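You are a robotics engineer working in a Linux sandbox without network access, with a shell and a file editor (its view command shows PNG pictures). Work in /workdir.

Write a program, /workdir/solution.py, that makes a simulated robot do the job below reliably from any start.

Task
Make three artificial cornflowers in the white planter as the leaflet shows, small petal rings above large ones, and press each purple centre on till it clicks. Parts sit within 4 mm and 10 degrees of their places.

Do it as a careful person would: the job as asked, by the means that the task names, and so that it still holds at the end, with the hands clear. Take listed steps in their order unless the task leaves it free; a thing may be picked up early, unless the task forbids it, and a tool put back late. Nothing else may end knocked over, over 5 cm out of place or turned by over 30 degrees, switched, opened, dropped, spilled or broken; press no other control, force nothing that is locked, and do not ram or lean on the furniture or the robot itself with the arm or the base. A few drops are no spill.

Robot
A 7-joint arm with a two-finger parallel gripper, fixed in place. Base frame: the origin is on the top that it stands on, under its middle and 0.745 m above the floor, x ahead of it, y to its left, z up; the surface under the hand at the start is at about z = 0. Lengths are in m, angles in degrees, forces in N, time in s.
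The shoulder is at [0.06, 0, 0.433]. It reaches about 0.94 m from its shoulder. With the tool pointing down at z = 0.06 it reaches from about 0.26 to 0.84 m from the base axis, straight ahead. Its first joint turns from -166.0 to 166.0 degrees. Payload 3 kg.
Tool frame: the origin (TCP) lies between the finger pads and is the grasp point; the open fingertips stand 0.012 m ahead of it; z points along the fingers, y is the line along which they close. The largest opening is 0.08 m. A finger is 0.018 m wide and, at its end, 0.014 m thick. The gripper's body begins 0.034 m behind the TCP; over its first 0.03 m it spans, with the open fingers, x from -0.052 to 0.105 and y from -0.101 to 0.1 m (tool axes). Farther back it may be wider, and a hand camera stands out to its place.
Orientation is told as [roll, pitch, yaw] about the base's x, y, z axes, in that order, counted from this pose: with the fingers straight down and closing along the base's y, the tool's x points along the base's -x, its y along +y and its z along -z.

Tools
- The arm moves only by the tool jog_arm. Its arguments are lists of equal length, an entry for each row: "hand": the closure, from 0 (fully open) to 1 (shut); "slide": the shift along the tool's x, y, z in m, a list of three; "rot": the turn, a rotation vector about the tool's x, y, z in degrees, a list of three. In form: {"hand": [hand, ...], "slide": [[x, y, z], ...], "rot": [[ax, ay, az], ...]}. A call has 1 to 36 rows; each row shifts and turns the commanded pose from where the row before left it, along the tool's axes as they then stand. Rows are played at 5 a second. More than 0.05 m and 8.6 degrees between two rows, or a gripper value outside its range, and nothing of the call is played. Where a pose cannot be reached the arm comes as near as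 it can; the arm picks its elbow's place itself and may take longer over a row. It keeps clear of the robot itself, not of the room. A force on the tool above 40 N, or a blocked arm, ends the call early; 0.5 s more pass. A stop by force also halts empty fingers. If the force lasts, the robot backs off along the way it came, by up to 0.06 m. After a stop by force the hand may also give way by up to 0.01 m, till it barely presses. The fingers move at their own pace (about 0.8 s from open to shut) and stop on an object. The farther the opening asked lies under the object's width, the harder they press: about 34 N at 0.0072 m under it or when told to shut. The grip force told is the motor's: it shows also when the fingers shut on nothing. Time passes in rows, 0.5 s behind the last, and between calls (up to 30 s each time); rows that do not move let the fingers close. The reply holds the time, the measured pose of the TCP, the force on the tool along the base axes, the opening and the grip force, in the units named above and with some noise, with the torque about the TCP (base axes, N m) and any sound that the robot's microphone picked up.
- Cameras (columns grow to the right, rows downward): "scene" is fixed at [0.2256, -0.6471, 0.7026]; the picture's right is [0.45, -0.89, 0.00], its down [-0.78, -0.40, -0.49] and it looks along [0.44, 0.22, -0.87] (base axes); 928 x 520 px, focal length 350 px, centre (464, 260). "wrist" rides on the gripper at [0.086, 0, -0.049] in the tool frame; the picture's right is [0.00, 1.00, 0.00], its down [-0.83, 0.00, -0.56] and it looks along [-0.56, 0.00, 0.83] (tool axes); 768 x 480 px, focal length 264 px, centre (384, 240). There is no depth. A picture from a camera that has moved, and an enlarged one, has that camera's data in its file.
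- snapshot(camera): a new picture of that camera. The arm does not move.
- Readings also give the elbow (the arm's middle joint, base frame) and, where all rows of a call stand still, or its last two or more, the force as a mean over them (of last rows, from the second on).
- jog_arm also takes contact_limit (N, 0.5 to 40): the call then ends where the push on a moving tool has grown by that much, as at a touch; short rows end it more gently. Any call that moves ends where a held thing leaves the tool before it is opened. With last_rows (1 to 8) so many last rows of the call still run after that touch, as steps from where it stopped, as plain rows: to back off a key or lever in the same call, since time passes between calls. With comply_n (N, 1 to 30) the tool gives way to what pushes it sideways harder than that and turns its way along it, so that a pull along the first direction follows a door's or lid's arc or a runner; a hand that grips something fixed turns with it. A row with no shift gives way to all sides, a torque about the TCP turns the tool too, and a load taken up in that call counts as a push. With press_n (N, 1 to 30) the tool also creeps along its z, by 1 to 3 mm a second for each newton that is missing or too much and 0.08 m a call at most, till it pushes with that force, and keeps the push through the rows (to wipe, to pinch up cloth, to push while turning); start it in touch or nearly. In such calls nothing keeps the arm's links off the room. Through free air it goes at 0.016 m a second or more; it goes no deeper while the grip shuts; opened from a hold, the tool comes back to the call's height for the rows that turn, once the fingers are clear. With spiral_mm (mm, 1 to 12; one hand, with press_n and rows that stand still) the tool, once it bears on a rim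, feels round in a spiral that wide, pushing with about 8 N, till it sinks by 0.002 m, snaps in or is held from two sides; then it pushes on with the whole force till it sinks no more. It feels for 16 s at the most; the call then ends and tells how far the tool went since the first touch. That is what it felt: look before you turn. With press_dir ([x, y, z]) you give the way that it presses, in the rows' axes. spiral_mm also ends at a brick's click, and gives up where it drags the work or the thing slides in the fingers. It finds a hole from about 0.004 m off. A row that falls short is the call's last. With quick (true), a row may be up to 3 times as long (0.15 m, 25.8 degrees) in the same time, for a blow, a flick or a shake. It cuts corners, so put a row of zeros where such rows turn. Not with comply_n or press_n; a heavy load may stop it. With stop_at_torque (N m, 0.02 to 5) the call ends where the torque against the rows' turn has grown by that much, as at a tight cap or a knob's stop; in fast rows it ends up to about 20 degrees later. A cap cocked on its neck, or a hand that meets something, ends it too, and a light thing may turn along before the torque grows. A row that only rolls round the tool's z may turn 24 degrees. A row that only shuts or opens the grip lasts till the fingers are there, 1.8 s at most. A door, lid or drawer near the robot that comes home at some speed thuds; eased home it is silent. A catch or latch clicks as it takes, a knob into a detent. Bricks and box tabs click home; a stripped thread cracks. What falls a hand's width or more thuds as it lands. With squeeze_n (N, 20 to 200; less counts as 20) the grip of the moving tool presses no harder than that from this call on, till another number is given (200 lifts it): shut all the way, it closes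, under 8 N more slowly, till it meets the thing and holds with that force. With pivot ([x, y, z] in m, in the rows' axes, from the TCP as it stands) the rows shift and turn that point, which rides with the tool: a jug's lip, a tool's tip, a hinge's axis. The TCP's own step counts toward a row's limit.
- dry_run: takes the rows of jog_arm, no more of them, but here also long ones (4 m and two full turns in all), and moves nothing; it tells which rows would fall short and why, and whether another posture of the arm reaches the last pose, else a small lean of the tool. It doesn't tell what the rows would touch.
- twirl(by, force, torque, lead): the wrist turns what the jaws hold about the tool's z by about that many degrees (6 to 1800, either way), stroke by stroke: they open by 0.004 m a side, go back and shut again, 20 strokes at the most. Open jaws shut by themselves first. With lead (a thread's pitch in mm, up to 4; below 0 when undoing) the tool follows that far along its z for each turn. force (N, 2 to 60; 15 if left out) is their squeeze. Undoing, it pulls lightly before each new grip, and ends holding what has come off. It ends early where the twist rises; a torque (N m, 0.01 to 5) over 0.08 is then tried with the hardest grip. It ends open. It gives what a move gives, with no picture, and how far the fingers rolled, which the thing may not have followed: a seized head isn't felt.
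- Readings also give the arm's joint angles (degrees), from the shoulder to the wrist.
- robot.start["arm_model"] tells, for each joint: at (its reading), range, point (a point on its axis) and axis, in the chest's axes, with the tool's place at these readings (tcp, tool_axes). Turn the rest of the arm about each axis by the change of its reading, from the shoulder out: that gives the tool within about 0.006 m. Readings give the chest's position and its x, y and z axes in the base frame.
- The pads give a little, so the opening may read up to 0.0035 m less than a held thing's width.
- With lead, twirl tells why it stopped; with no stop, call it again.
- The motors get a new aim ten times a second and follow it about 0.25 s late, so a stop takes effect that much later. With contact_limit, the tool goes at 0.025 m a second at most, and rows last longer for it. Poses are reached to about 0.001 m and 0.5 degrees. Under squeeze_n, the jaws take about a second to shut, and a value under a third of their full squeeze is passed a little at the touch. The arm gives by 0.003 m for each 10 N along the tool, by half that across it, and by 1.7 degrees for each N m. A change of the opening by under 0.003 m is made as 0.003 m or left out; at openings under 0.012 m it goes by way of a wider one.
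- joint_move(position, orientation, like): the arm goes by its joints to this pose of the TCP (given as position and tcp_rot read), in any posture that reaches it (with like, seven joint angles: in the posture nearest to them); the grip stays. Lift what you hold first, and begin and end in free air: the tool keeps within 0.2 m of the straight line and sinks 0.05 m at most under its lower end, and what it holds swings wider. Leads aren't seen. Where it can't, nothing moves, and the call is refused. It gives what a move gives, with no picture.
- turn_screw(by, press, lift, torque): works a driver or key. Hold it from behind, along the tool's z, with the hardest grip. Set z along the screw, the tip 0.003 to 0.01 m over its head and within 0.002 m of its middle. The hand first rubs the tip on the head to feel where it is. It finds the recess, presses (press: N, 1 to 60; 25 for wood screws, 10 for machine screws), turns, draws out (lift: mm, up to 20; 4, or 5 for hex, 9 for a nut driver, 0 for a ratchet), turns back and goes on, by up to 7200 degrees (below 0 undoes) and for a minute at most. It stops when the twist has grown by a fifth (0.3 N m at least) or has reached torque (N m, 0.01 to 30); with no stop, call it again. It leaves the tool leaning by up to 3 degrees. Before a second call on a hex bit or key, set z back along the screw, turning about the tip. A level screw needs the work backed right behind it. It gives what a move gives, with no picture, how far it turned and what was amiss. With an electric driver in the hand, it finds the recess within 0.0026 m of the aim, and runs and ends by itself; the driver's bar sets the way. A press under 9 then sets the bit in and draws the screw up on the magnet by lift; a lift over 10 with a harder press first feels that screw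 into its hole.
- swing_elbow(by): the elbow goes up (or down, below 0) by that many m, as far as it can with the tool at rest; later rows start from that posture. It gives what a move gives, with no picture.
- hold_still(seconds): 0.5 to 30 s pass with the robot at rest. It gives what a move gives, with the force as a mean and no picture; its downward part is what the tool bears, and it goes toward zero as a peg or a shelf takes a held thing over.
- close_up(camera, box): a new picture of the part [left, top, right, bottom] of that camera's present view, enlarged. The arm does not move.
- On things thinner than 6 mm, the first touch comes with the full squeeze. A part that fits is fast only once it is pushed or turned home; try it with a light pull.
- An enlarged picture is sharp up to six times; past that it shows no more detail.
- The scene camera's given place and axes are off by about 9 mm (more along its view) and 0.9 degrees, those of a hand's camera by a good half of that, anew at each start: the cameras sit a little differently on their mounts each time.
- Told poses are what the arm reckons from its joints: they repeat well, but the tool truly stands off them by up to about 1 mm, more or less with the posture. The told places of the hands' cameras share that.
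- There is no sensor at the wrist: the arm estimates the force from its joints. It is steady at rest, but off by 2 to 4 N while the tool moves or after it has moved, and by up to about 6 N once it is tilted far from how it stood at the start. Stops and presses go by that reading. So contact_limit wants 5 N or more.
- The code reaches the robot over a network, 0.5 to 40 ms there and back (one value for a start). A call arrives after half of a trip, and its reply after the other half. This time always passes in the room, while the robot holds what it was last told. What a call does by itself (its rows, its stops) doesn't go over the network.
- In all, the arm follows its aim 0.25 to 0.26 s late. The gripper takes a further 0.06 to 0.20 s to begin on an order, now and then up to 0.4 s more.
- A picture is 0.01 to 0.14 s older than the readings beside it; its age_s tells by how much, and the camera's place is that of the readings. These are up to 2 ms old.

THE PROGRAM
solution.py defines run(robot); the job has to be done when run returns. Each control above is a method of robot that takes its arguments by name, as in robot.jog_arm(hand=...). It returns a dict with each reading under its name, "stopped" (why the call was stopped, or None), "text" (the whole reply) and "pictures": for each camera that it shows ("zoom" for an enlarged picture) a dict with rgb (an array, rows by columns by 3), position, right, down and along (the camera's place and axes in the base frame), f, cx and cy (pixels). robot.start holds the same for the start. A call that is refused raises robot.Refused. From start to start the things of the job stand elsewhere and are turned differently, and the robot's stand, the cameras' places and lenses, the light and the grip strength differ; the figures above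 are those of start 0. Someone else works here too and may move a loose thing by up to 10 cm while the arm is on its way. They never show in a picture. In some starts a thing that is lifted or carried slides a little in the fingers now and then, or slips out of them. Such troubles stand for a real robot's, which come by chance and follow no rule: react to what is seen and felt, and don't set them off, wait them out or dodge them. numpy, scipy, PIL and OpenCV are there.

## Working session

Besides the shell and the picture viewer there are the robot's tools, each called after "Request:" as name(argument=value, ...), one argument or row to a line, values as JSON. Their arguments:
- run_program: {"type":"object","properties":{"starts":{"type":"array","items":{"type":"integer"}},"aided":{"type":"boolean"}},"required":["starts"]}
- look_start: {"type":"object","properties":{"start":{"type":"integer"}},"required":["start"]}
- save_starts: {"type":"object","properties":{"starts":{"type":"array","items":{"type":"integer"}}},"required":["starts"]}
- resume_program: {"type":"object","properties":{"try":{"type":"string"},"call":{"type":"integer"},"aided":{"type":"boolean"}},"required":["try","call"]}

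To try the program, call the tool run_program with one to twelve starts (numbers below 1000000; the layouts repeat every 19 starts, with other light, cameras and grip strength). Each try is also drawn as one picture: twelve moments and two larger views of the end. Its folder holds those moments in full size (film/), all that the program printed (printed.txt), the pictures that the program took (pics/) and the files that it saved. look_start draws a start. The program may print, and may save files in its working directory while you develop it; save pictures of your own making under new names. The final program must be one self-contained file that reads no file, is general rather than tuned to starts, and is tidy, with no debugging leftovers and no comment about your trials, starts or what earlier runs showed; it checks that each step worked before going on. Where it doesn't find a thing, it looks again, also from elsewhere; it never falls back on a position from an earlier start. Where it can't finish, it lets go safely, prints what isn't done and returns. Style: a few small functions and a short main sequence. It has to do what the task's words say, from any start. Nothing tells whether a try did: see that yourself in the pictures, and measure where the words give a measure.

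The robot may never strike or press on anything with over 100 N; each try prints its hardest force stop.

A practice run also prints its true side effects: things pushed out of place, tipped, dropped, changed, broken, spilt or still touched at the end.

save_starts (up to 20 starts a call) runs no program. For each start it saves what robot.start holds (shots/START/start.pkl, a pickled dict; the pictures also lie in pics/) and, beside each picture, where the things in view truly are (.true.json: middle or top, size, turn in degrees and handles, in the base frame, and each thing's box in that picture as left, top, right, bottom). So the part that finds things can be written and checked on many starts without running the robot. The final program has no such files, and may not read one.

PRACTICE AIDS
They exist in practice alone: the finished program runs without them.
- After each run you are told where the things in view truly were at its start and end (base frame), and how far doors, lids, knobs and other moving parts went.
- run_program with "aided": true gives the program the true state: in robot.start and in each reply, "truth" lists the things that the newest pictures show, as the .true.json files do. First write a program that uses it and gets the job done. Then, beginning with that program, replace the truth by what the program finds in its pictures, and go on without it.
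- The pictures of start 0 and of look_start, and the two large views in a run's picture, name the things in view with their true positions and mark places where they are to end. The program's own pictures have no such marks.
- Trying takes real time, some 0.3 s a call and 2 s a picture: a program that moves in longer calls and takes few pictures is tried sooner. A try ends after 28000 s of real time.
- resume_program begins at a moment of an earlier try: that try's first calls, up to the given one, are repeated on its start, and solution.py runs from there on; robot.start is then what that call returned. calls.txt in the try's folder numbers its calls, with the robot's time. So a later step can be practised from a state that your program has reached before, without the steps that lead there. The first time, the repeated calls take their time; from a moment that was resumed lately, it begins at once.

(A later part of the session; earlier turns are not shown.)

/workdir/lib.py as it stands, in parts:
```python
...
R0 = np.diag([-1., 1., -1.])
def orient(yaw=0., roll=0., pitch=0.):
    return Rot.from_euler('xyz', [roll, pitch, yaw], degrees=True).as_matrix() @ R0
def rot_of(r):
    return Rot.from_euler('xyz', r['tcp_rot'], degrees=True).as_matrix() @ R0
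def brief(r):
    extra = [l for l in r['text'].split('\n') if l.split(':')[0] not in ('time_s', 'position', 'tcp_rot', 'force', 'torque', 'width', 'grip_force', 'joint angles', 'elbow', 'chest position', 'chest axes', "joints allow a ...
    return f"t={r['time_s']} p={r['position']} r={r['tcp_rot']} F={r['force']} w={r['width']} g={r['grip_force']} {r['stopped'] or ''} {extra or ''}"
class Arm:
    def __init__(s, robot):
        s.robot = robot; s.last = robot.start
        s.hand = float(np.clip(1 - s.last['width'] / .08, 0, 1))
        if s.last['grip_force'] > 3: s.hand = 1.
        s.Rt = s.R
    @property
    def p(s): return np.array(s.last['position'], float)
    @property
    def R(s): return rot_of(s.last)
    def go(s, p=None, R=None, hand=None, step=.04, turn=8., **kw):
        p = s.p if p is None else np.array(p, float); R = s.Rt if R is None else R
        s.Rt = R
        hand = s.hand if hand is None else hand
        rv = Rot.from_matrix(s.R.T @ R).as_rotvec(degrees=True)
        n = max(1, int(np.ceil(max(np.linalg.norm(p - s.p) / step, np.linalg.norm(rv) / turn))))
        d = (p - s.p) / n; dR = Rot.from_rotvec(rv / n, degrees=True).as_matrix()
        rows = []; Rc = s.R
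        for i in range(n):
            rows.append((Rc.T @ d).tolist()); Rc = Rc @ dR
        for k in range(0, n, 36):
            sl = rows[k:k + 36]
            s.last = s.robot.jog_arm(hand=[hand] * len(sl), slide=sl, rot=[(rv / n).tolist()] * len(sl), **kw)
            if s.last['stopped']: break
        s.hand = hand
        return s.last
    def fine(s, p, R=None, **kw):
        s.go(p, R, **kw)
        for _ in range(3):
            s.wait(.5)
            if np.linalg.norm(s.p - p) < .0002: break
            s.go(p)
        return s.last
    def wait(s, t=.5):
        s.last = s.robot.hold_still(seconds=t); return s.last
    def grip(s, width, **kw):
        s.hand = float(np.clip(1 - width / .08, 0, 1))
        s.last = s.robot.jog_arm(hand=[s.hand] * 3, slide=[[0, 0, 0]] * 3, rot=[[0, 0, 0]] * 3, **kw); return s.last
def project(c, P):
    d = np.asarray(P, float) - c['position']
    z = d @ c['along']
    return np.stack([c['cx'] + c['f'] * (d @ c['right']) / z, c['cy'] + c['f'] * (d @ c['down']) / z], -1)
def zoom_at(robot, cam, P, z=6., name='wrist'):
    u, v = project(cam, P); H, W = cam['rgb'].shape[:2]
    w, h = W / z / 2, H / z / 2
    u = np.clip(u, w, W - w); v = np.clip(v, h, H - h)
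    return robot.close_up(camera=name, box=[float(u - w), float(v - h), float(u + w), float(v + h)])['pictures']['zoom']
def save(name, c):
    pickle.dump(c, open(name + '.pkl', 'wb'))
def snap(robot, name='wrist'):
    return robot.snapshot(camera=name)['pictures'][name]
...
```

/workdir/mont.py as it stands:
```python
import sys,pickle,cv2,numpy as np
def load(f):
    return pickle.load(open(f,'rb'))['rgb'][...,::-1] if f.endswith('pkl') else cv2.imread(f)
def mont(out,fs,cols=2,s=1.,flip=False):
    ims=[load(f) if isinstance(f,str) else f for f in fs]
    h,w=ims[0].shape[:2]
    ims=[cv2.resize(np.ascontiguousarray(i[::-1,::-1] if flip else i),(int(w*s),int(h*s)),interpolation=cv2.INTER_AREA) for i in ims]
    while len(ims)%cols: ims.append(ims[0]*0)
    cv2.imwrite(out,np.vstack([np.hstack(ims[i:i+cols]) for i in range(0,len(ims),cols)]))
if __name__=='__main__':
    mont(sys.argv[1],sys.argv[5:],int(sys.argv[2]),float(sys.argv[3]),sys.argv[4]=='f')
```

Request:
run_program(
  starts=[5,8,12,17],
  aided=true,
)

```text
start 5: the program ran to its end; ended at 77 s after 98 calls; force stops 0; side effects: none; picture: runs/005_start5/film.png
truly, at the start (base frame, m): flower planter middle [0.418, -0.302, 0.029], turned 2.0 degrees; short flower stem middle [0.14, -0.226, 0.073], turned -5.0 degrees; leaf pair middle [0.079, -0.291, 0.024], turned 3.0 degrees; flower cup middle [0.05, -0.409, 0.033], turned -5.0 degrees; large blue petal ring middle [0.765, -0.248, 0.015], turned -2.0 degrees; small blue petal ring middle [0.625, -0.331, 0.016], turned -2.0 degrees; long flower stem middle [0.213, -0.234, 0.091], turned -5.0 degrees; leaf pair middle [0.19, -0.3, 0.024], turned -11.0 degrees; flower cup middle [0.125, -0.415, 0.033], turned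 -5.0 degrees; large yellow petal ring middle [0.655, -0.244, 0.015], turned -2.0 degrees; small yellow petal ring middle [0.777, -0.337, 0.016], turned -2.0 degrees; short flower stem middle [0.066, -0.22, 0.073], turned -5.0 degrees; leaf pair middle [0.13, -0.351, 0.024], turned -2.0 degrees; flower cup middle [0.2, -0.421, 0.033], turned -5.0 degrees; pink bud ring middle [0.701, -0.354, 0.02], turned -2.0 degrees; flower centre middle [0.623, -0.426, 0.017], turned -2.0 degrees
truly, at the end (base frame, m): flower planter middle [0.418, -0.302, 0.029], turned 2.0 degrees; short flower stem middle [0.14, -0.226, 0.073], turned -5.0 degrees; leaf pair middle [0.079, -0.291, 0.024], turned 3.0 degrees; flower cup middle [0.05, -0.409, 0.033], turned -5.0 degrees; large blue petal ring middle [0.765, -0.248, 0.015], turned -2.0 degrees; small blue petal ring middle [0.625, -0.331, 0.016], turned -2.0 degrees; long flower stem middle [0.213, -0.234, 0.091], turned -5.0 degrees; leaf pair middle [0.19, -0.3, 0.024], turned -11.0 degrees; flower cup middle [0.125, -0.415, 0.033], turned -5.0 degrees; large yellow petal ring middle [0.655, -0.244, 0.015], turned -2.0 degrees; small yellow petal ring middle [0.777, -0.337, 0.016], turned -2.0 degrees; short flower stem middle [0.066, -0.22, 0.073], turned -5.0 degrees; leaf pair middle [0.13, -0.351, 0.024], turned -2.0 degrees; flower cup middle [0.2, -0.421, 0.033], turned -5.0 degrees; pink bud ring middle [0.701, -0.354, 0.02], turned -2.0 degrees; flower centre middle [0.623, -0.426, 0.017], turned -2.0 degrees
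 end (1 is at the shoulder); short by 0.032 m and 5.0 degrees)', 'hardest press of base
green3 t=57.6 p=[0.0978, -0.3117, 0.2201] r=[1.0, -8.4, 105.6] F=[0.6, 0.1, 2.2] w=0.0802 g=0.2  ['out of reach, approached as far as the arm can: row 1 (row 1: joint 2, 7 at its end (1 is at the shoulder); short by 0.017 m and 5.0 degrees)', 'hardest press of base, 
green4 t=59.4 p=[0.098, -0.3116, 0.2202] r=[0.9, -8.4, 105.6] F=[0.5, -0.3, 2.3] w=0.0802 g=0.2  ['out of reach, approached as far as the arm can: row 1 (row 1: joint 2, 7 at its end (1 is at the shoulder); short by 0.016 m and 6.0 degrees)', 'hardest press of base, 
green5 t=61.2 p=[0.098, -0.3124, 0.219] r=[0.4, -8.2, 105.7] F=[0.3, -0.4, 1.8] w=0.0802 g=0.1  ['out of reach, approached as far as the arm can: row 1 (row 1: joint 2, 7 at its end (1 is at the shoulder); short by 0.036 m and 6.0 degrees)', 'hardest press of base, t
petal0 t=64.4 p=[0.117, -0.3137, 0.2162] r=[-0.2, -7.5, 108.4] F=[-1.5, -0.3, 1.8] w=0.0802 g=0.1  ['out of reach, approached as far as the arm can: row 1 (row 1: joint 2, 7 at its end (1 is at the shoulder); short by 0.027 m and 2.0 degrees)', 'hardest press of base
petal1 t=66.2 p=[0.1245, -0.3122, 0.2135] r=[-1.2, -7.1, 109.6] F=[-1.3, -1.1, 2.7] w=0.0802 g=0.1  ['out of reach, approached as far as the arm can: row 1 (row 1: joint 2, 7 at its end (1 is at the shoulder); short by 0.031 m and 3.0 degrees)', 'hardest press of bas
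petal2 t=68.0 p=[0.1322, -0.313, 0.2127] r=[-1.4, -6.5, 110.6] F=[-0.4, 0.0, 2.8] w=0.0802 g=0.0  ['out of reach, approached as far as the arm can: row 1 (row 1: joint 2, 7 at its end (1 is at the shoulder); short by 0.031 m and 2.0 degrees)', 'hardest press of base,
petal3 t=69.8 p=[0.1365, -0.3122, 0.2109] r=[-1.4, -6.5, 111.6] F=[-0.1, -0.7, 2.3] w=0.0802 g=0.0  ['out of reach, approached as far as the arm can: row 1 (row 1: joint 2, 7 at its end (1 is at the shoulder); short by 0.033 m and 2.0 degrees)', 'hardest press of bas
petal4 t=71.6 p=[0.1444, -0.3124, 0.2091] r=[-2.2, -5.8, 112.8] F=[0.4, -0.3, 1.9] w=0.0802 g=0.0  ['out of reach, approached as far as the arm can: row 1 (row 1: joint 2, 7 at its end (1 is at the shoulder); short by 0.032 m and 2.0 degrees)', 'hardest press of base
petal5 t=73.4 p=[0.1572, -0.3166, 0.2064] r=[-2.3, -5.2, 114.3] F=[0.1, -1.7, 2.6] w=0.0802 g=0.0  ['out of reach, approached as far as the arm can: row 1 (row 1: joint 2, 7 at its end (1 is at the shoulder); short by 0.024 m and 2.0 degrees)', 'hardest press of base

start 8: the program ran to its end; ended at 76 s after 98 calls; force stops 0; side effects: none; picture: runs/005_start8/film.png
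truly, at the start (base frame, m): flower planter middle [0.408, -0.329, 0.029], turned 3.0 degrees; short flower stem middle [0.135, -0.245, 0.073], turned 0.0 degrees; leaf pair middle [0.079, -0.315, 0.024], turned 8.0 degrees; flower cup middle [0.06, -0.435, 0.033], turned 0.0 degrees; large blue petal ring middle [0.75, -0.233, 0.015], turned -1.0 degrees; small blue petal ring middle [0.612, -0.32, 0.016], turned -1.0 degrees; long flower stem middle [0.208, -0.248, 0.091], turned 0.0 degrees; leaf pair middle [0.191, -0.315, 0.024], turned -6.0 degrees; flower cup middle [0.135, -0.435, 0.033], turned 0.0 degrees; large yellow petal ring middle [0.64, -0.232, 0.015], turned -1.0 degrees; small yellow petal ring middle [0.764, -0.322, 0.016], turned -1.0 degrees; short flower stem middle [0.06, -0.245, 0.073], turned 0.0 degrees; leaf pair middle [0.135, -0.37, 0.024], turned 3.0 degrees; flower cup middle [0.21, -0.435, 0.033], turned 0.0 degrees; pink bud ring middle [0.689, -0.341, 0.02], turned -1.0 degrees; flower centre middle [0.612, -0.415, 0.017], turned -1.0 degrees
truly, at the end (base frame, m): flower planter middle [0.408, -0.329, 0.029], turned 3.0 degrees; short flower stem middle [0.135, -0.245, 0.073], turned 0.0 degrees; leaf pair middle [0.079, -0.315, 0.024], turned 8.0 degrees; flower cup middle [0.06, -0.435, 0.033], turned 0.0 degrees; large blue petal ring middle [0.75, -0.233, 0.015], turned -1.0 degrees; small blue petal ring middle [0.612, -0.32, 0.016], turned -1.0 degrees; long flower stem middle [0.208, -0.248, 0.091], turned 0.0 degrees; leaf pair middle [0.191, -0.315, 0.024], turned -6.0 degrees; flower cup middle [0.135, -0.435, 0.033], turned 0.0 degrees; large yellow petal ring middle [0.64, -0.232, 0.015], turned -1.0 degrees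; small yellow petal ring middle [0.764, -0.322, 0.016], turned -1.0 degrees; short flower stem middle [0.06, -0.245, 0.073], turned 0.0 degrees; leaf pair middle [0.135, -0.37, 0.024], turned 3.0 degrees; flower cup middle [0.21, -0.435, 0.033], turned 0.0 degrees; pink bud ring middle [0.689, -0.341, 0.02], turned -1.0 degrees; flower centre middle [0.612, -0.415, 0.017], turned -1.0 degrees
end (1 is at the shoulder); short by 0.031 m and 5.0 degrees)', 'hardest press of base,
green3 t=56.6 p=[0.0959, -0.3229, 0.2211] r=[0.6, -8.4, 105.0] F=[-1.0, -0.5, -0.8] w=0.08 g=0.2  ['out of reach, approached as far as the arm can: row 1 (row 1: joint 2, 7 at its end (1 is at the shoulder); short by 0.016 m and 5.0 degrees)', 'hardest press of base,
green4 t=58.3 p=[0.0957, -0.3239, 0.2201] r=[0.6, -8.4, 105.0] F=[-0.5, 0.1, -0.8] w=0.08 g=0.1  ['out of reach, approached as far as the arm can: row 1 (row 1: joint 2, 7 at its end (1 is at the shoulder); short by 0.019 m and 6.0 degrees)', 'hardest press of base, 
green5 t=60.1 p=[0.0967, -0.3241, 0.2202] r=[0.6, -8.4, 105.0] F=[-1.0, -0.2, -0.8] w=0.08 g=0.1  ['out of reach, approached as far as the arm can: row 1 (row 1: joint 2, 7 at its end (1 is at the shoulder); short by 0.03 m and 4.0 degrees)', 'hardest press of base, 
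petal0 t=63.3 p=[0.1138, -0.3248, 0.2177] r=[-0.4, -7.2, 107.6] F=[0.1, -0.7, 0.1] w=0.08 g=0.1  ['out of reach, approached as far as the arm can: row 1 (row 1: joint 2, 7 at its end (1 is at the shoulder); short by 0.031 m and 3.0 degrees)', 'hardest press of base, 
petal1 t=65.0 p=[0.1207, -0.3222, 0.2154] r=[-0.9, -7.0, 108.7] F=[-2.4, 0.9, -0.8] w=0.08 g=0.0  ['out of reach, approached as far as the arm can: row 1 (row 1: joint 2, 7 at its end (1 is at the shoulder); short by 0.031 m and 3.0 degrees)', 'hardest press of base,
petal2 t=66.8 p=[0.1283, -0.3229, 0.2132] r=[-1.2, -6.6, 109.7] F=[-2.0, 0.9, -0.7] w=0.08 g=0.0  ['out of reach, approached as far as the arm can: row 1 (row 1: joint 2, 7 at its end (1 is at the shoulder); short by 0.03 m and 2.0 degrees)', 'hardest press of base, 
petal3 t=68.5 p=[0.1363, -0.3207, 0.2114] r=[-1.7, -6.4, 110.8] F=[-2.5, -0.9, -1.2] w=0.08 g=0.0  ['out of reach, approached as far as the arm can: row 1 (row 1: joint 2, 7 at its end (1 is at the shoulder); short by 0.032 m and 2.0 degrees)', 'hardest press of base
petal4 t=70.3 p=[0.1436, -0.3213, 0.2099] r=[-2.2, -5.6, 112.0] F=[-1.3, 0.8, -1.5] w=0.08 g=0.0  ['out of reach, approached as far as the arm can: row 1 (row 1: joint 2, 7 at its end (1 is at the shoulder); short by 0.031 m and 2.0 degrees)', 'hardest press of base,
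petal5 t=72.1 p=[0.1599, -0.324, 0.2038] r=[-2.7, -4.6, 114.3] F=[-0.6, -0.4, -0.6] w=0.08 g=0.1  ['out of reach, approached as far as the arm can: row 1 (row 1: joint 7 at its end (1 is at the shoulder); short by 0.022 m and 2.0 degrees)', 'hardest press of base, tr

start 12: the program ran to its end; ended at 78 s after 98 calls; force stops 0; side effects: none; picture: runs/005_start12/film.png
truly, at the start (base frame, m): flower planter middle [0.425, -0.346, 0.029], turned 22.0 degrees; short flower stem middle [0.136, -0.241, 0.073], turned -3.0 degrees; leaf pair middle [0.077, -0.308, 0.024], turned 5.0 degrees; flower cup middle [0.052, -0.427, 0.033], turned -3.0 degrees; large blue petal ring middle [0.766, -0.252, 0.015], turned 0.0 degrees; small blue petal ring middle [0.629, -0.34, 0.016], turned 0.0 degrees; long flower stem middle [0.209, -0.247, 0.091], turned -3.0 degrees; leaf pair middle [0.189, -0.314, 0.024], turned -9.0 degrees; flower cup middle [0.127, -0.431, 0.033], turned -3.0 degrees; large yellow petal ring middle [0.656, -0.252, 0.015], turned 0.0 degrees; small yellow petal ring middle [0.781, -0.34, 0.016], turned 0.0 degrees; short flower stem middle [0.062, -0.237, 0.073], turned -3.0 degrees; leaf pair middle [0.13, -0.366, 0.024], turned 0.0 degrees; flower cup middle [0.202, -0.435, 0.033], turned -3.0 degrees; pink bud ring middle [0.705, -0.36, 0.02], turned 0.0 degrees; flower centre middle [0.63, -0.435, 0.017], turned 0.0 degrees
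truly, at the end (base frame, m): flower planter middle [0.425, -0.346, 0.029], turned 22.0 degrees; short flower stem middle [0.136, -0.241, 0.073], turned -3.0 degrees; leaf pair middle [0.077, -0.308, 0.024], turned 5.0 degrees; flower cup middle [0.052, -0.427, 0.033], turned -3.0 degrees; large blue petal ring middle [0.766, -0.252, 0.015], turned 0.0 degrees; small blue petal ring middle [0.629, -0.34, 0.016], turned 0.0 degrees; long flower stem middle [0.209, -0.247, 0.091], turned -3.0 degrees; leaf pair middle [0.189, -0.314, 0.024], turned -9.0 degrees; flower cup middle [0.127, -0.431, 0.033], turned -3.0 degrees; large yellow petal ring middle [0.656, -0.252, 0.015], turned 0.0 degrees; small yellow petal ring middle [0.781, -0.34, 0.016], turned 0.0 degrees; short flower stem middle [0.062, -0.237, 0.073], turned -3.0 degrees; leaf pair middle [0.13, -0.366, 0.024], turned 0.0 degrees; flower cup middle [0.202, -0.435, 0.033], turned -3.0 degrees; pink bud ring middle [0.705, -0.36, 0.02], turned 0.0 degrees; flower centre middle [0.63, -0.435, 0.017], turned 0.0 degrees
end (1 is at the shoulder); short by 0.031 m and 5.0 degrees)', 'hardest press of base,
green3 t=58.2 p=[0.0969, -0.3193, 0.2206] r=[0.6, -8.5, 105.3] F=[2.0, 1.2, 0.3] w=0.0799 g=0.0  ['out of reach, approached as far as the arm can: row 1 (row 1: joint 2, 7 at its end (1 is at the shoulder); short by 0.017 m and 5.0 degrees)', 'hardest press of base, 
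green4 t=60.1 p=[0.0964, -0.32, 0.2206] r=[0.6, -8.5, 105.3] F=[2.0, 0.9, 0.2] w=0.0799 g=0.0  ['out of reach, approached as far as the arm can: row 1 (row 1: joint 2, 7 at its end (1 is at the shoulder); short by 0.017 m and 6.0 degrees)', 'hardest press of base, tr
green5 t=61.9 p=[0.0963, -0.32, 0.2206] r=[0.6, -8.5, 105.3] F=[2.0, 0.9, 0.2] w=0.0799 g=0.1  ['out of reach, approached as far as the arm can: row 1 (row 1: joint 2, 7 at its end (1 is at the shoulder); short by 0.038 m and 6.0 degrees)', 'hardest press of base, tr
petal0 t=65.2 p=[0.1135, -0.3211, 0.2181] r=[-0.6, -7.5, 107.5] F=[1.6, -0.4, 0.2] w=0.0799 g=0.0  ['out of reach, approached as far as the arm can: row 1 (row 1: joint 2, 7 at its end (1 is at the shoulder); short by 0.03 m and 3.0 degrees)', 'hardest press of base,
petal1 t=67.0 p=[0.121, -0.3195, 0.2155] r=[-0.9, -7.1, 108.9] F=[0.7, 0.7, 0.7] w=0.0799 g=0.1  ['out of reach, approached as far as the arm can: row 1 (row 1: joint 2, 7 at its end (1 is at the shoulder); short by 0.032 m and 3.0 degrees)', 'hardest press of base, 
petal2 t=68.8 p=[0.1287, -0.3205, 0.2133] r=[-1.1, -6.6, 109.9] F=[2.2, 0.1, -1.6] w=0.0799 g=0.0  ['out of reach, approached as far as the arm can: row 1 (row 1: joint 2, 7 at its end (1 is at the shoulder); short by 0.031 m and 2.0 degrees)', 'hardest press of base
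petal3 t=70.6 p=[0.1361, -0.319, 0.2121] r=[-1.4, -6.2, 111.0] F=[0.9, 0.3, -0.1] w=0.0799 g=0.1  ['out of reach, approached as far as the arm can: row 1 (row 1: joint 2, 7 at its end (1 is at the shoulder); short by 0.03 m and 2.0 degrees)', 'hardest press of base, 
petal4 t=72.4 p=[0.143, -0.3199, 0.2101] r=[-2.0, -6.0, 112.0] F=[1.9, 0.0, -0.6] w=0.0799 g=0.0  ['out of reach, approached as far as the arm can: row 1 (row 1: joint 2, 7 at its end (1 is at the shoulder); short by 0.03 m and 2.0 degrees)', 'hardest press of base, 
petal5 t=74.2 p=[0.151, -0.3212, 0.2077] r=[-2.5, -5.3, 113.3] F=[2.1, 0.8, 0.2] w=0.0799 g=0.0  ['out of reach, approached as far as the arm can: row 1 (row 1: joint 2, 7 at its end (1 is at the shoulder); short by 0.03 m and 3.0 degrees)', 'hardest press of base, t

start 17: the program ran to its end; ended at 78 s after 98 calls; force stops 0; side effects: pressed on wally- with the arm or base; picture: runs/005_start17/film.png
truly, at the start (base frame, m): flower planter middle [0.423, -0.349, 0.029], turned -5.0 degrees; short flower stem middle [0.143, -0.216, 0.073], turned 0.0 degrees; leaf pair middle [0.087, -0.286, 0.024], turned 8.0 degrees; flower cup middle [0.069, -0.406, 0.033], turned 0.0 degrees; large blue petal ring middle [0.766, -0.252, 0.015], turned 0.0 degrees; small blue petal ring middle [0.629, -0.34, 0.016], turned 0.0 degrees; long flower stem middle [0.215, -0.218, 0.091], turned 0.0 degrees; leaf pair middle [0.199, -0.285, 0.024], turned -6.0 degrees; flower cup middle [0.144, -0.406, 0.033], turned 0.0 degrees; large yellow petal ring middle [0.656, -0.252, 0.015], turned 0.0 degrees; small yellow petal ring middle [0.781, -0.34, 0.016], turned 0.0 degrees; short flower stem middle [0.068, -0.216, 0.073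], turned 0.0 degrees; leaf pair middle [0.143, -0.341, 0.024], turned 3.0 degrees; flower cup middle [0.219, -0.405, 0.033], turned 0.0 degrees; pink bud ring middle [0.705, -0.36, 0.02], turned 0.0 degrees; flower centre middle [0.63, -0.435, 0.017], turned 0.0 degrees
truly, at the end (base frame, m): flower planter middle [0.423, -0.349, 0.029], turned -5.0 degrees; short flower stem middle [0.143, -0.216, 0.073], turned 0.0 degrees; leaf pair middle [0.087, -0.286, 0.024], turned 8.0 degrees; flower cup middle [0.069, -0.406, 0.033], turned 0.0 degrees; large blue petal ring middle [0.766, -0.252, 0.015], turned 0.0 degrees; small blue petal ring middle [0.629, -0.34, 0.016], turned 0.0 degrees; long flower stem middle [0.215, -0.218, 0.091], turned 0.0 degrees; leaf pair middle [0.199, -0.285, 0.024], turned -6.0 degrees; flower cup middle [0.144, -0.406, 0.033], turned 0.0 degrees; large yellow petal ring middle [0.656, -0.252, 0.015], turned 0.0 degrees; small yellow petal ring middle [0.781, -0.34, 0.016], turned 0.0 degrees; short flower stem middle [0.068, -0.216, 0.073], turned 0.0 degrees; leaf pair middle [0.143, -0.341, 0.024], turned 3.0 degrees; flower cup middle [0.219, -0.405, 0.033], turned 0.0 degrees; pink bud ring middle [0.705, -0.36, 0.02], turned 0.0 degrees; flower centre middle [0.63, -0.435, 0.017], turned 0.0 degrees
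d (1 is at the shoulder); short by 0.036 m and 5.0 degrees)', 'hardest press of base, t
green3 t=57.9 p=[0.1005, -0.3088, 0.2218] r=[0.8, -8.8, 106.1] F=[2.7, -0.9, -0.9] w=0.08 g=0.1  ['out of reach, approached as far as the arm can: row 1 (row 1: joint 2, 7 at its end (1 is at the shoulder); short by 0.015 m and 6.0 degrees)', 'hardest press of base, 
green4 t=59.8 p=[0.1005, -0.3087, 0.2219] r=[0.8, -8.8, 106.1] F=[2.7, -1.0, -1.0] w=0.08 g=0.0  ['out of reach, approached as far as the arm can: row 1 (row 1: joint 2, 7 at its end (1 is at the shoulder); short by 0.019 m and 6.0 degrees)', 'hardest press of base, 
green5 t=61.6 p=[0.1003, -0.3091, 0.2209] r=[0.3, -8.4, 106.2] F=[3.0, -1.4, -0.6] w=0.08 g=0.2  ['out of reach, approached as far as the arm can: row 1 (row 1: joint 2, 7 at its end (1 is at the shoulder); short by 0.031 m and 5.0 degrees)', 'hardest press of base, 
petal0 t=64.9 p=[0.1193, -0.3113, 0.2185] r=[-0.5, -7.5, 109.0] F=[2.1, -0.4, 1.0] w=0.08 g=0.1  ['out of reach, approached as far as the arm can: row 1 (row 1: joint 2, 7 at its end (1 is at the shoulder); short by 0.027 m and 2.0 degrees)', 'hardest press of base, 
petal1 t=66.8 p=[0.127, -0.3099, 0.2157] r=[-1.0, -7.0, 110.0] F=[1.4, 1.2, -0.4] w=0.08 g=0.0  ['out of reach, approached as far as the arm can: row 1 (row 1: joint 2, 7 at its end (1 is at the shoulder); short by 0.031 m and 3.0 degrees)', 'hardest press of base, t
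petal2 t=68.6 p=[0.1346, -0.3109, 0.2137] r=[-1.4, -6.9, 111.1] F=[0.5, 2.5, 0.0] w=0.08 g=0.1  ['out of reach, approached as far as the arm can: row 1 (row 1: joint 2, 7 at its end (1 is at the shoulder); short by 0.031 m and 2.0 degrees)', 'hardest press of base, t
petal3 t=70.5 p=[0.142, -0.31, 0.2121] r=[-1.8, -6.4, 112.4] F=[0.8, 0.7, 1.1] w=0.08 g=0.0  ['out of reach, approached as far as the arm can: row 1 (row 1: joint 2, 7 at its end (1 is at the shoulder); short by 0.032 m and 2.0 degrees)', 'hardest press of base, trun
petal4 t=72.3 p=[0.1497, -0.3101, 0.2102] r=[-2.2, -5.9, 113.5] F=[-0.3, -1.9, 0.0] w=0.08 g=0.0  ['out of reach, approached as far as the arm can: row 1 (row 1: joint 2, 7 at its end (1 is at the shoulder); short by 0.032 m and 2.0 degrees)', 'hardest press of base,
petal5 t=74.1 p=[0.157, -0.3128, 0.2074] r=[-2.7, -5.3, 114.5] F=[0.9, -0.9, -0.2] w=0.08 g=0.1  ['out of reach, approached as far as the arm can: row 1 (row 1: joint 2, 7 at its end (1 is at the shoulder); short by 0.03 m and 3.0 degrees)', 'hardest press of base, t
```

```bash
cd /workdir; cut -c1-270 runs/005_start17/printed.txt | sed 's/F=.*g=[0-9.]*//' | head -18
```

```text
cal t=6.5 p=[0.4225, -0.349, 0.1852] r=[0.1, 0.2, 90.2]   
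cal t=9.2 p=[0.4232, -0.3496, 0.2163] r=[-0.2, 0.2, 130.3]   
cal t=13.0 p=[0.4225, -0.3491, 0.1557] r=[0.1, -19.9, 49.7]   
cal t=16.2 p=[0.4226, -0.3486, 0.2062] r=[-0.1, 0.2, -10.2]   
cal t=19.3 p=[0.4238, -0.3492, 0.1863] r=[0.1, 19.9, -60.3]   
cal t=22.3 p=[0.4231, -0.3489, 0.1459] r=[0.0, -19.7, -90.1]   
cal t=24.6 p=[0.4228, -0.3486, 0.216] r=[0.1, -0.3, -89.9]   
cal t=27.4 p=[0.4234, -0.3491, 0.1756] r=[0.2, 0.1, -130.2]   
stem00 t=34.6 p=[0.3365, -0.3551, 0.2575] r=[-1.0, -0.2, 137.9]   ['out of reach, approached as far as the arm can: row 1 (row 1: joint 2, 7 at its end (1 is at the shoulder); short by 0.023 m and 7.0 degrees)']
stem01 t=37.7 p=[0.2576, -0.2834, 0.2402] r=[2.2, -12.0, 148.8]  stopped in row 5: the arm was blocked (upper arm on something outside); the commanded pose is now the measured one ['the upper arm leant on something, up to 315 N', 'harde
stem10 t=41.3 p=[0.2108, -0.258, 0.2051] r=[-0.1, -20.8, 127.6]   ['out of reach, approached as far as the arm can: row 5 (row 5: joint 2, 7 at its end (1 is at the shoulder); short by 0.008 m and 6.0 degrees)', 'hardest press of base,
stem11 t=43.9 p=[0.1724, -0.2375, 0.1971] r=[-0.2, -20.6, 137.0]  stopped in row 3: the arm was blocked (upper arm on something outside); the commanded pose is now the measured one ['the upper arm leant on something, up to 53 N', 'hard
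stem20 t=47.1 p=[0.1426, -0.2337, 0.1954] r=[-0.4, -21.0, 117.5]   ['out of reach, approached as far as the arm can: row 4 (row 4: joint 2, 7 at its end (1 is at the shoulder); short by 0.008 m and 7.0 degrees)', 'hardest press of base
stem21 t=49.2 p=[0.0681, -0.2157, 0.1883] r=[-0.5, -20.9, 126.9]   ['hardest press of base, trunk or arm so far: 314 N', 'stops so far: 3']
green0 t=52.4 p=[0.1029, -0.3101, 0.2225] r=[1.3, -9.3, 106.5]   ['out of reach, approached as far as the arm can: row 1 (row 1: joint 2, 7 at its end (1 is at the shoulder); short by 0.034 m and 6.0 degrees)', 'hardest press of base, t
green1 t=54.3 p=[0.1025, -0.3092, 0.2233] r=[1.3, -9.3, 106.5]   ['out of reach, approached as far as the arm can: row 1 (row 1: joint 2, 7 at its end (1 is at the shoulder); short by 0.022 m and 6.0 degrees)', 'hardest press of base, t
green2 t=56.1 p=[0.1022, -0.3081, 0.2236] r=[0.8, -8.8, 106.6]   ['out of reach, approached as far as the arm can: row 1 (row 1: joint 2, 7 at its end (1 is at the shoulder); short by 0.036 m and 5.0 degrees)', 'hardest press of base, t
green3 t=57.9 p=[0.1005, -0.3088, 0.2218] r=[0.8, -8.8, 106.1]   ['out of reach, approached as far as the arm can: row 1 (row 1: joint 2, 7 at its end (1 is at the shoulder); short by 0.015 m and 6.0 degrees)', 'hardest press of base, 
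```

View /workdir/runs/005_start17/film.png

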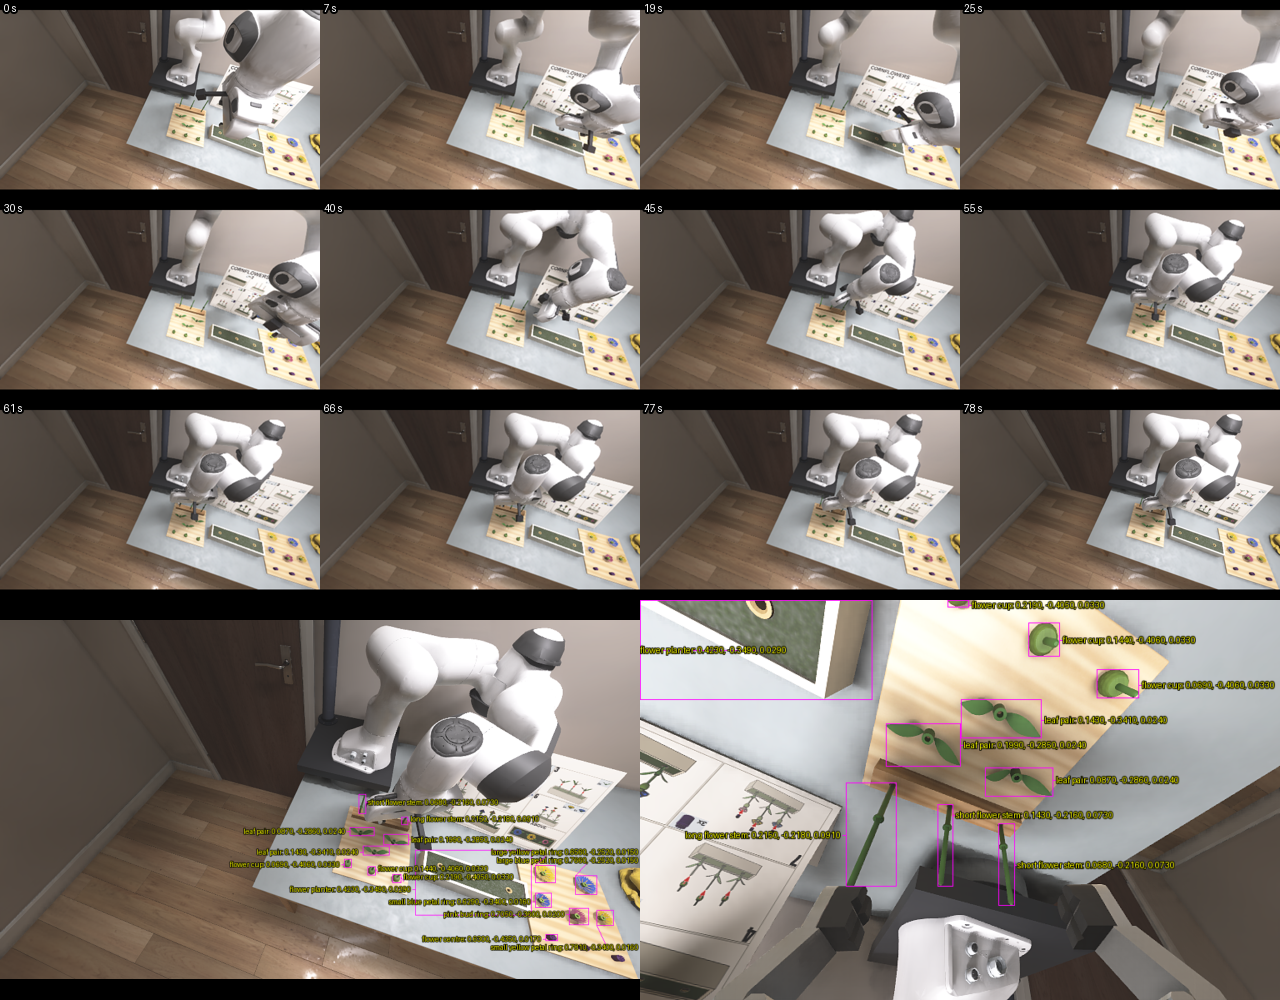

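```bash
cd /workdir; python3 - <<'EOF'
s=open('lib.py').read()
i=s.index('class Arm'); j=s.index('def project')
s=s[:i]+'''class Arm:
    def __init__(s, robot):
        s.robot = robot; s.last = robot.start
        s.hand = float(np.clip(1 - s.last['width'] / .08, 0, 1))
        if s.last['grip_force'] > 3: s.hand = 1.
        s.e = np.array(s.last['tcp_rot'], float)
    @property
    def p(s): return np.array(s.last['position'], float)
    @property
    def R(s): return rot_of(s.last)
    def go(s, p=None, yaw=None, pitch=None, roll=None, hand=None, step=.045, turn=8., rest=1, **kw):
        p = s.p if p is None else np.array(p, float)
        s.e = np.array([s.e[i] if v is None else v for i, v in enumerate((roll, pitch, yaw))], float)
        hand = s.hand if hand is None else hand
        e0 = np.array(s.last['tcp_rot'], float)
        n = max(1, int(np.ceil(max(np.linalg.norm(p - s.p) / step, np.linalg.norm(s.e - e0) / turn))))
        Rs = [Rot.from_euler('xyz', e0 + (s.e - e0) * i / n, degrees=True).as_matrix() @ R0 for i in range(n + 1)]
        sl = [(R.T @ (p - s.p) / n).tolist() for R in Rs[:-1]] + [[0, 0, 0]] * rest
        ro = [Rot.from_matrix(A.T @ B).as_rotvec(degrees=True).tolist() for A, B in zip(Rs, Rs[1:])] + [[0, 0, 0]] * rest
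        for k in range(0, len(sl), 36):
            s.last = s.robot.jog_arm(hand=[hand] * len(sl[k:k + 36]), slide=sl[k:k + 36], rot=ro[k:k + 36], **kw)
            if s.last['stopped'] or 'out of reach' in s.last['text']: break
        s.hand = hand
        return s.last
    def fine(s, p, *a, **kw):
        s.go(p, *a, **kw)
        for _ in range(3):
            if np.linalg.norm(s.p - p) < .0002: break
            s.go(p)
        return s.last
    def wait(s, t=.5):
        s.last = s.robot.hold_still(seconds=t); return s.last
    def grip(s, width, **kw):
        s.hand = float(np.clip(1 - width / .08, 0, 1))
        s.last = s.robot.jog_arm(hand=[s.hand] * 3, slide=[[0, 0, 0]] * 3, rot=[[0, 0, 0]] * 3, **kw); return s.last
    def cam(s):
        return dict(position=s.p + s.R @ [.086, 0, -.049], right=s.R[:, 1], down=s.R @ [-.83, 0, -.56], along=s.R @ [-.56, 0, .83], f=264.2, cx=384, cy=240, rgb=np.zeros((480, 768)))
'''+s[j:]
s=s.replace("""F={r['force']} w""","""j={[round(x) for x in r['joint angles']]} F={r['force']} w""")
open('lib.py','w').write(s)
EOF
cat lib.py > solution.py; cat >> solution.py <<'EOF'
CAM = np.array([.086, 0, -.049])
def run(robot):
    a = Arm(robot); P = lambda tag, r: print(tag, brief(r)[:260])
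    a.go([a.p[0], a.p[1], max(a.p[2], .34)]); a.go([.42, -.36, .36], 90, 15); a.wait(.5)
    r = robot.snapshot(camera='wrist'); c = r['pictures']['wrist']; save('survey', c); T = r['truth']; save('truth', T)
    for k, x in enumerate((0, 192, 384)):
        save(f'survey{k}', robot.close_up(camera='wrist', box=[x, 40, x + 384, 280])['pictures']['zoom'])
    get = lambda w: sorted([np.array(t['centre']) for t in T if w in t['name']], key=lambda p: p[0])
    S = get('planter')[0]; S[2] = .056
    for k, (yaw, pitch, h) in enumerate([(90, 0, .13), (120, 0, .16), (50, -20, .1), (-10, 0, .15), (-60, 20, .13), (-90, -20, .09), (-90, 0, .16), (-120, 0, .12)]):
        P('cal', a.go(S + [0, 0, h], yaw, pitch)); a.wait(.5)
        save(f'cal{k}', zoom_at(robot, a.cam(), S, 1.4))
    a.go(S + [0, 0, .2]); a.go([.3, -.36, .26], 90)
    def look(tag, X, yaw, pitch, h, z, above=False):
        R = orient(yaw, pitch=pitch); p = X + [0, 0, h] - (R @ CAM if above else 0)
        P(tag, a.go(p, yaw, pitch)); a.wait(.5)
        save(tag, zoom_at(robot, a.cam(), X, z))
    for i, X in enumerate(get('flower stem')[::-1]):
        X = X.copy(); X[2] = 2 * X[2] - .008; az = np.degrees(np.arctan2(X[1], X[0] - .06)) + 180
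        for j, d in enumerate((-70, -10)): look(f'stem{i}{j}', X, az + d, -21, .05, 2)
    a.go([.14, -.4, .2], 60, 0)
    for i, X in enumerate(get('leaf') + get('cup')): look(f'green{i}', X, 0, 0, .21, 4, True)
    a.go([.4, -.4, .25]); a.go([.6, -.33, .2], 120)
    for i, X in enumerate(get('ring') + get('centre')): look(f'petal{i}', X, 130, 20, .14, 3, True)
    a.go([.6, -.3, .25], 90, 0); a.go([.64, -.19, .17], 90, -15); a.wait(.5)
    c = snap(robot); save('leaflet', zoom_at(robot, c, [.66, -.15, .045], 2.6))
    print(' ' * 1500)
EOF
```

```text
(no output)
```

Request:
run_program(
  starts=[5,17],
  aided=true,
)

```text
start 5: the program ran to its end; ended at 103 s after 95 calls; force stops 0; side effects: none; picture: runs/006_start5/film.png
truly, at the start (base frame, m): flower planter middle [0.418, -0.302, 0.029], turned 2.0 degrees; short flower stem middle [0.14, -0.226, 0.073], turned -5.0 degrees; leaf pair middle [0.079, -0.291, 0.024], turned 3.0 degrees; flower cup middle [0.05, -0.409, 0.033], turned -5.0 degrees; large blue petal ring middle [0.765, -0.248, 0.015], turned -2.0 degrees; small blue petal ring middle [0.625, -0.331, 0.016], turned -2.0 degrees; long flower stem middle [0.213, -0.234, 0.091], turned -5.0 degrees; leaf pair middle [0.19, -0.3, 0.024], turned -11.0 degrees; flower cup middle [0.125, -0.415, 0.033], turned -5.0 degrees; large yellow petal ring middle [0.655, -0.244, 0.015], turned -2.0 degrees; small yellow petal ring middle [0.777, -0.337, 0.016], turned -2.0 degrees; short flower stem middle [0.066, -0.22, 0.073], turned -5.0 degrees; leaf pair middle [0.13, -0.351, 0.024], turned -2.0 degrees; flower cup middle [0.2, -0.421, 0.033], turned -5.0 degrees; pink bud ring middle [0.701, -0.354, 0.02],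 turned -2.0 degrees; flower centre middle [0.623, -0.426, 0.017], turned -2.0 degrees
truly, at the end (base frame, m): flower planter middle [0.418, -0.302, 0.029], turned 2.0 degrees; short flower stem middle [0.14, -0.226, 0.073], turned -5.0 degrees; leaf pair middle [0.079, -0.291, 0.024], turned 3.0 degrees; flower cup middle [0.05, -0.409, 0.033], turned -5.0 degrees; large blue petal ring middle [0.765, -0.248, 0.015], turned -2.0 degrees; small blue petal ring middle [0.625, -0.331, 0.016], turned -2.0 degrees; long flower stem middle [0.213, -0.234, 0.091], turned -5.0 degrees; leaf pair middle [0.19, -0.3, 0.024], turned -11.0 degrees; flower cup middle [0.125, -0.415, 0.033], turned -5.0 degrees; large yellow petal ring middle [0.655, -0.244, 0.015], turned -2.0 degrees; small yellow petal ring middle [0.777, -0.337, 0.016], turned -2.0 degrees; short flower stem middle [0.066, -0.22, 0.073], turned -5.0 degrees; leaf pair middle [0.13, -0.351, 0.024], turned -2.0 degrees; flower cup middle [0.2, -0.421, 0.033], turned -5.0 degrees; pink bud ring middle [0.701, -0.354, 0.02], turned -2.0 degrees; flower centre middle [0.623, -0.426, 0.017], turned -2.0 degrees
7, 147, -31, 24, -48] F=[0.0, -0.5, 2.1] w=0.0802 g=0.0  
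green5 t=76.0 p=[0.2864, -0.4212, 0.194] r=[0.2, -0.1, -0.1] j=[-113, 22, 46, 140, -34, 29, -38] F=[-0.6, -0.9, 1.2] w=0.0802 g=0.1  
petal0 t=83.6 p=[0.5837, -0.2818, 0.0808] r=[0.0, 19.8, 129.7] j=[-72, 56, 41, 114, -98, 32, -90] F=[-0.3, -1.4, 2.0] w=0.0802 g=0.0  
petal1 t=86.2 p=[0.6146, -0.195, 0.079] r=[0.1, 20.0, 129.7] j=[-64, 56, 43, 115, -99, 37, -80] F=[0.5, -0.2, 2.3] w=0.0802 g=0.1  
petal2 t=88.6 p=[0.6599, -0.3052, 0.0848] r=[0.0, 20.3, 130.2] j=[-67, 63, 43, 99, -90, 37, -100] F=[-0.2, -0.7, 1.8] w=0.0802 g=0.2  
petal3 t=91.0 p=[0.7238, -0.1984, 0.0802] r=[-0.2, 19.9, 129.9] j=[-54, 67, 45, 93, -88, 43, -93] F=[-0.1, -0.5, 2.9] w=0.0802 g=0.0  
petal4 t=93.9 p=[0.7357, -0.2871, 0.08] r=[-0.1, 19.9, 130.1] j=[-57, 72, 45, 83, -84, 42, -106] F=[1.3, -1.2, 1.4] w=0.0802 g=0.1  
petal5 t=96.5 p=[0.5822, -0.3772, 0.0823] r=[-0.2, 19.9, 130.0] j=[-77, 60, 41, 105, -91, 30, -106] F=[-0.2, -0.9, 1.8] w=0.0802 g=0.0

start 17: the program ran to its end; ended at 103 s after 95 calls; force stops 0; side effects: none; picture: runs/006_start17/film.png
truly, at the start (base frame, m): flower planter middle [0.423, -0.349, 0.029], turned -5.0 degrees; short flower stem middle [0.143, -0.216, 0.073], turned 0.0 degrees; leaf pair middle [0.087, -0.286, 0.024], turned 8.0 degrees; flower cup middle [0.069, -0.406, 0.033], turned 0.0 degrees; large blue petal ring middle [0.766, -0.252, 0.015], turned 0.0 degrees; small blue petal ring middle [0.629, -0.34, 0.016], turned 0.0 degrees; long flower stem middle [0.215, -0.218, 0.091], turned 0.0 degrees; leaf pair middle [0.199, -0.285, 0.024], turned -6.0 degrees; flower cup middle [0.144, -0.406, 0.033], turned 0.0 degrees; large yellow petal ring middle [0.656, -0.252, 0.015], turned 0.0 degrees; small yellow petal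 ring middle [0.781, -0.34, 0.016], turned 0.0 degrees; short flower stem middle [0.068, -0.216, 0.073], turned 0.0 degrees; leaf pair middle [0.143, -0.341, 0.024], turned 3.0 degrees; flower cup middle [0.219, -0.405, 0.033], turned 0.0 degrees; pink bud ring middle [0.705, -0.36, 0.02], turned 0.0 degrees; flower centre middle [0.63, -0.435, 0.017], turned 0.0 degrees
truly, at the end (base frame, m): flower planter middle [0.423, -0.349, 0.029], turned -5.0 degrees; short flower stem middle [0.143, -0.216, 0.073], turned 0.0 degrees; leaf pair middle [0.087, -0.286, 0.024], turned 8.0 degrees; flower cup middle [0.069, -0.406, 0.033], turned 0.0 degrees; large blue petal ring middle [0.766, -0.252, 0.015], turned 0.0 degrees; small blue petal ring middle [0.629, -0.34, 0.016], turned 0.0 degrees; long flower stem middle [0.215, -0.218, 0.091], turned 0.0 degrees; leaf pair middle [0.199, -0.285, 0.024], turned -6.0 degrees; flower cup middle [0.144, -0.406, 0.033], turned 0.0 degrees; large yellow petal ring middle [0.656, -0.252, 0.015], turned 0.0 degrees; small yellow petal ring middle [0.781, -0.34, 0.016], turned 0.0 degrees; short flower stem middle [0.068, -0.216, 0.073], turned 0.0 degrees; leaf pair middle [0.143, -0.341, 0.024], turned 3.0 degrees; flower cup middle [0.219, -0.405, 0.033], turned 0.0 degrees; pink bud ring middle [0.705, -0.36, 0.02], turned 0.0 degrees; flower centre middle [0.63, -0.435, 0.017], turned 0.0 degrees
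[-121, 16, 48, 147, -30, 24, -46] F=[1.7, -2.3, -0.3] w=0.08 g=0.1  
green5 t=75.8 p=[0.3049, -0.4048, 0.1942] r=[0.0, 0.1, -0.1] j=[-108, 21, 45, 141, -32, 28, -36] F=[0.4, -1.0, -0.9] w=0.08 g=0.0  
petal0 t=83.5 p=[0.5877, -0.2908, 0.0804] r=[-0.3, 20.2, 130.2] j=[-72, 56, 40, 112, -97, 31, -91] F=[1.1, -2.5, -1.9] w=0.08 g=0.1  
petal1 t=86.0 p=[0.615, -0.2032, 0.0797] r=[0.2, 20.0, 129.7] j=[-64, 56, 42, 114, -98, 37, -81] F=[0.6, -0.3, -0.8] w=0.08 g=0.1  
petal2 t=88.4 p=[0.664, -0.3112, 0.0848] r=[-0.2, 20.1, 130.1] j=[-66, 64, 42, 97, -88, 36, -102] F=[0.6, -1.8, -1.1] w=0.08 g=0.0  
petal3 t=91.0 p=[0.7256, -0.2024, 0.0799] r=[0.2, 19.9, 130.2] j=[-54, 67, 44, 92, -88, 43, -94] F=[1.5, -2.5, -0.7] w=0.08 g=0.1  
petal4 t=94.0 p=[0.7397, -0.2898, 0.0804] r=[-0.1, 20.1, 130.0] j=[-57, 72, 44, 82, -84, 42, -107] F=[0.7, -3.6, -0.9] w=0.08 g=0.0  
petal5 t=97.4 p=[0.588, -0.3869, 0.082] r=[-0.1, 20.0, 130.0] j=[-76, 61, 40, 102, -90, 30, -107] F=[1.2, -0.7, -1.2] w=0.08 g=0.1
```

```bash
cd /workdir; cut -c1-270 runs/006_start17/printed.txt | sed 's/F=.*g=[0-9.]*//'; D=runs/006_start17; python3 mont.py v/a.png 4 .6 f $D/survey.pkl $D/cal0.pkl $D/stem[02]0.pkl $D/green[03].pkl $D/petal[014].pkl $D/petal7.pkl runs/006_start5/petal0.pkl runs/006_start5/leaflet.pkl
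```

```text
cal t=6.9 p=[0.4227, -0.3489, 0.1861] r=[0.2, 0.1, 89.9] j=[-56, 19, 11, 136, -9, 25, -127]   
cal t=9.6 p=[0.4232, -0.3485, 0.2159] r=[-0.3, -0.3, 120.3] j=[-63, 15, 18, 137, -9, 30, -158]   
cal t=13.4 p=[0.4225, -0.3497, 0.1567] r=[-0.2, -20.0, 50.0] j=[-67, 26, 19, 133, 25, 29, -122]   
cal t=16.8 p=[0.4231, -0.3487, 0.2061] r=[-0.2, -0.1, -10.2] j=[-33, 16, -10, 137, 6, 28, -38]   
cal t=20.1 p=[0.424, -0.3487, 0.1859] r=[-0.1, 20.0, -60.1] j=[-29, 26, -16, 121, 15, 54, 4]   
cal t=23.3 p=[0.423, -0.3488, 0.1464] r=[-0.3, -19.8, -89.9] j=[0, 32, -35, 142, 18, 1, 44]   
cal t=25.8 p=[0.4226, -0.3493, 0.2156] r=[0.1, 0.0, -90.1] j=[-11, 17, -32, 136, 18, 30, 34]   
cal t=28.4 p=[0.4228, -0.349, 0.1766] r=[0.0, 0.1, -120.1] j=[-9, 24, -32, 135, 29, 27, 56]   
stem00 t=38.7 p=[0.2148, -0.2186, 0.2242] r=[-0.2, -20.7, 55.7] j=[-28, -21, -41, 174, 7, 34, -127]   
stem01 t=42.2 p=[0.2156, -0.2174, 0.2239] r=[0.0, -21.2, 115.4] j=[-18, -15, -42, 166, -10, 47, -164]   
stem10 t=47.5 p=[0.1426, -0.2161, 0.1879] r=[0.1, -21.3, 41.0] j=[-134, -24, 69, 174, 66, 48, -169]   
stem11 t=50.9 p=[0.1429, -0.2162, 0.1879] r=[0.0, -21.0, 101.1] j=[-134, -21, 75, 170, 38, 45, -199]   
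stem20 t=54.8 p=[0.0702, -0.2169, 0.188] r=[-0.1, -20.8, 25.2] j=[-161, -75, 92, 174, 90, 96, -179]   ['out of reach, approached as far as the arm can: row 10 (row 10: joint 4 at its end (1 is at the shoulder); short by 0.003 m and 3.0
stem21 t=58.4 p=[0.0679, -0.2156, 0.188] r=[0.2, -21.1, 82.0] j=[-154, -34, 82, 171, 53, 54, -209]   
green0 t=63.9 p=[0.1732, -0.2857, 0.1857] r=[-0.2, 0.0, 0.0] j=[-124, -6, 64, 171, 25, 12, -86]   
green1 t=66.3 p=[0.2291, -0.3406, 0.185] r=[0.1, -0.2, 0.0] j=[-123, 10, 53, 158, -26, 18, -45]   
green2 t=68.5 p=[0.2852, -0.2846, 0.185] r=[0.0, 0.2, 0.0] j=[-115, 7, 58, 162, -23, 16, -35]   
green3 t=71.3 p=[0.1545, -0.4066, 0.1936] r=[0.0, 0.2, 0.0] j=[-131, 13, 49, 152, -26, 22, -58]   
green4 t=73.6 p=[0.23, -0.4059, 0.1943] r=[0.2, -0.3, -0.1] j=[-121, 16, 48, 147, -30, 24, -46]   
green5 t=75.8 p=[0.3049, -0.4048, 0.1942] r=[0.0, 0.1, -0.1] j=[-108, 21, 45, 141, -32, 28, -36]   
petal0 t=83.5 p=[0.5877, -0.2908, 0.0804] r=[-0.3, 20.2, 130.2] j=[-72, 56, 40, 112, -97, 31, -91]   
petal1 t=86.0 p=[0.615, -0.2032, 0.0797] r=[0.2, 20.0, 129.7] j=[-64, 56, 42, 114, -98, 37, -81]   
petal2 t=88.4 p=[0.664, -0.3112, 0.0848] r=[-0.2, 20.1, 130.1] j=[-66, 64, 42, 97, -88, 36, -102]   
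petal3 t=91.0 p=[0.7256, -0.2024, 0.0799] r=[0.2, 19.9, 130.2] j=[-54, 67, 44, 92, -88, 43, -94]   
petal4 t=94.0 p=[0.7397, -0.2898, 0.0804] r=[-0.1, 20.1, 130.0] j=[-57, 72, 44, 82, -84, 42, -107]   
petal5 t=97.4 p=[0.588, -0.3869, 0.082] r=[-0.1, 20.0, 130.0] j=[-76, 61, 40, 102, -90, 30, -107]   
                                                                                                                                                                                                                                                                              Traceback (most recent call last):
  File "/workdir/mont.py", line 11, in <module>
    mont(sys.argv[1],sys.argv[5:],int(sys.argv[2]),float(sys.argv[3]),sys.argv[4]=='f')
    ~~~~^^^^^^^^^^^^^^^^^^^^^^^^^^^^^^^^^^^^^^^^^^^^^^^^^^^^^^^^^^^^^^^^^^^^^^^^^^^^^^^
  File "/workdir/mont.py", line 5, in mont
    ims=[load(f) if isinstance(f,str) else f for f in fs]
         ~~~~^^^
  File "/workdir/mont.py", line 3, in load
    return pickle.load(open(f,'rb'))['rgb'][...,::-1] if f.endswith('pkl') else cv2.imread(f)
                       ~~~~^^^^^^^^
FileNotFoundError: [Errno 2] No such file or directory: 'runs/006_start17/petal7.pkl'
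```

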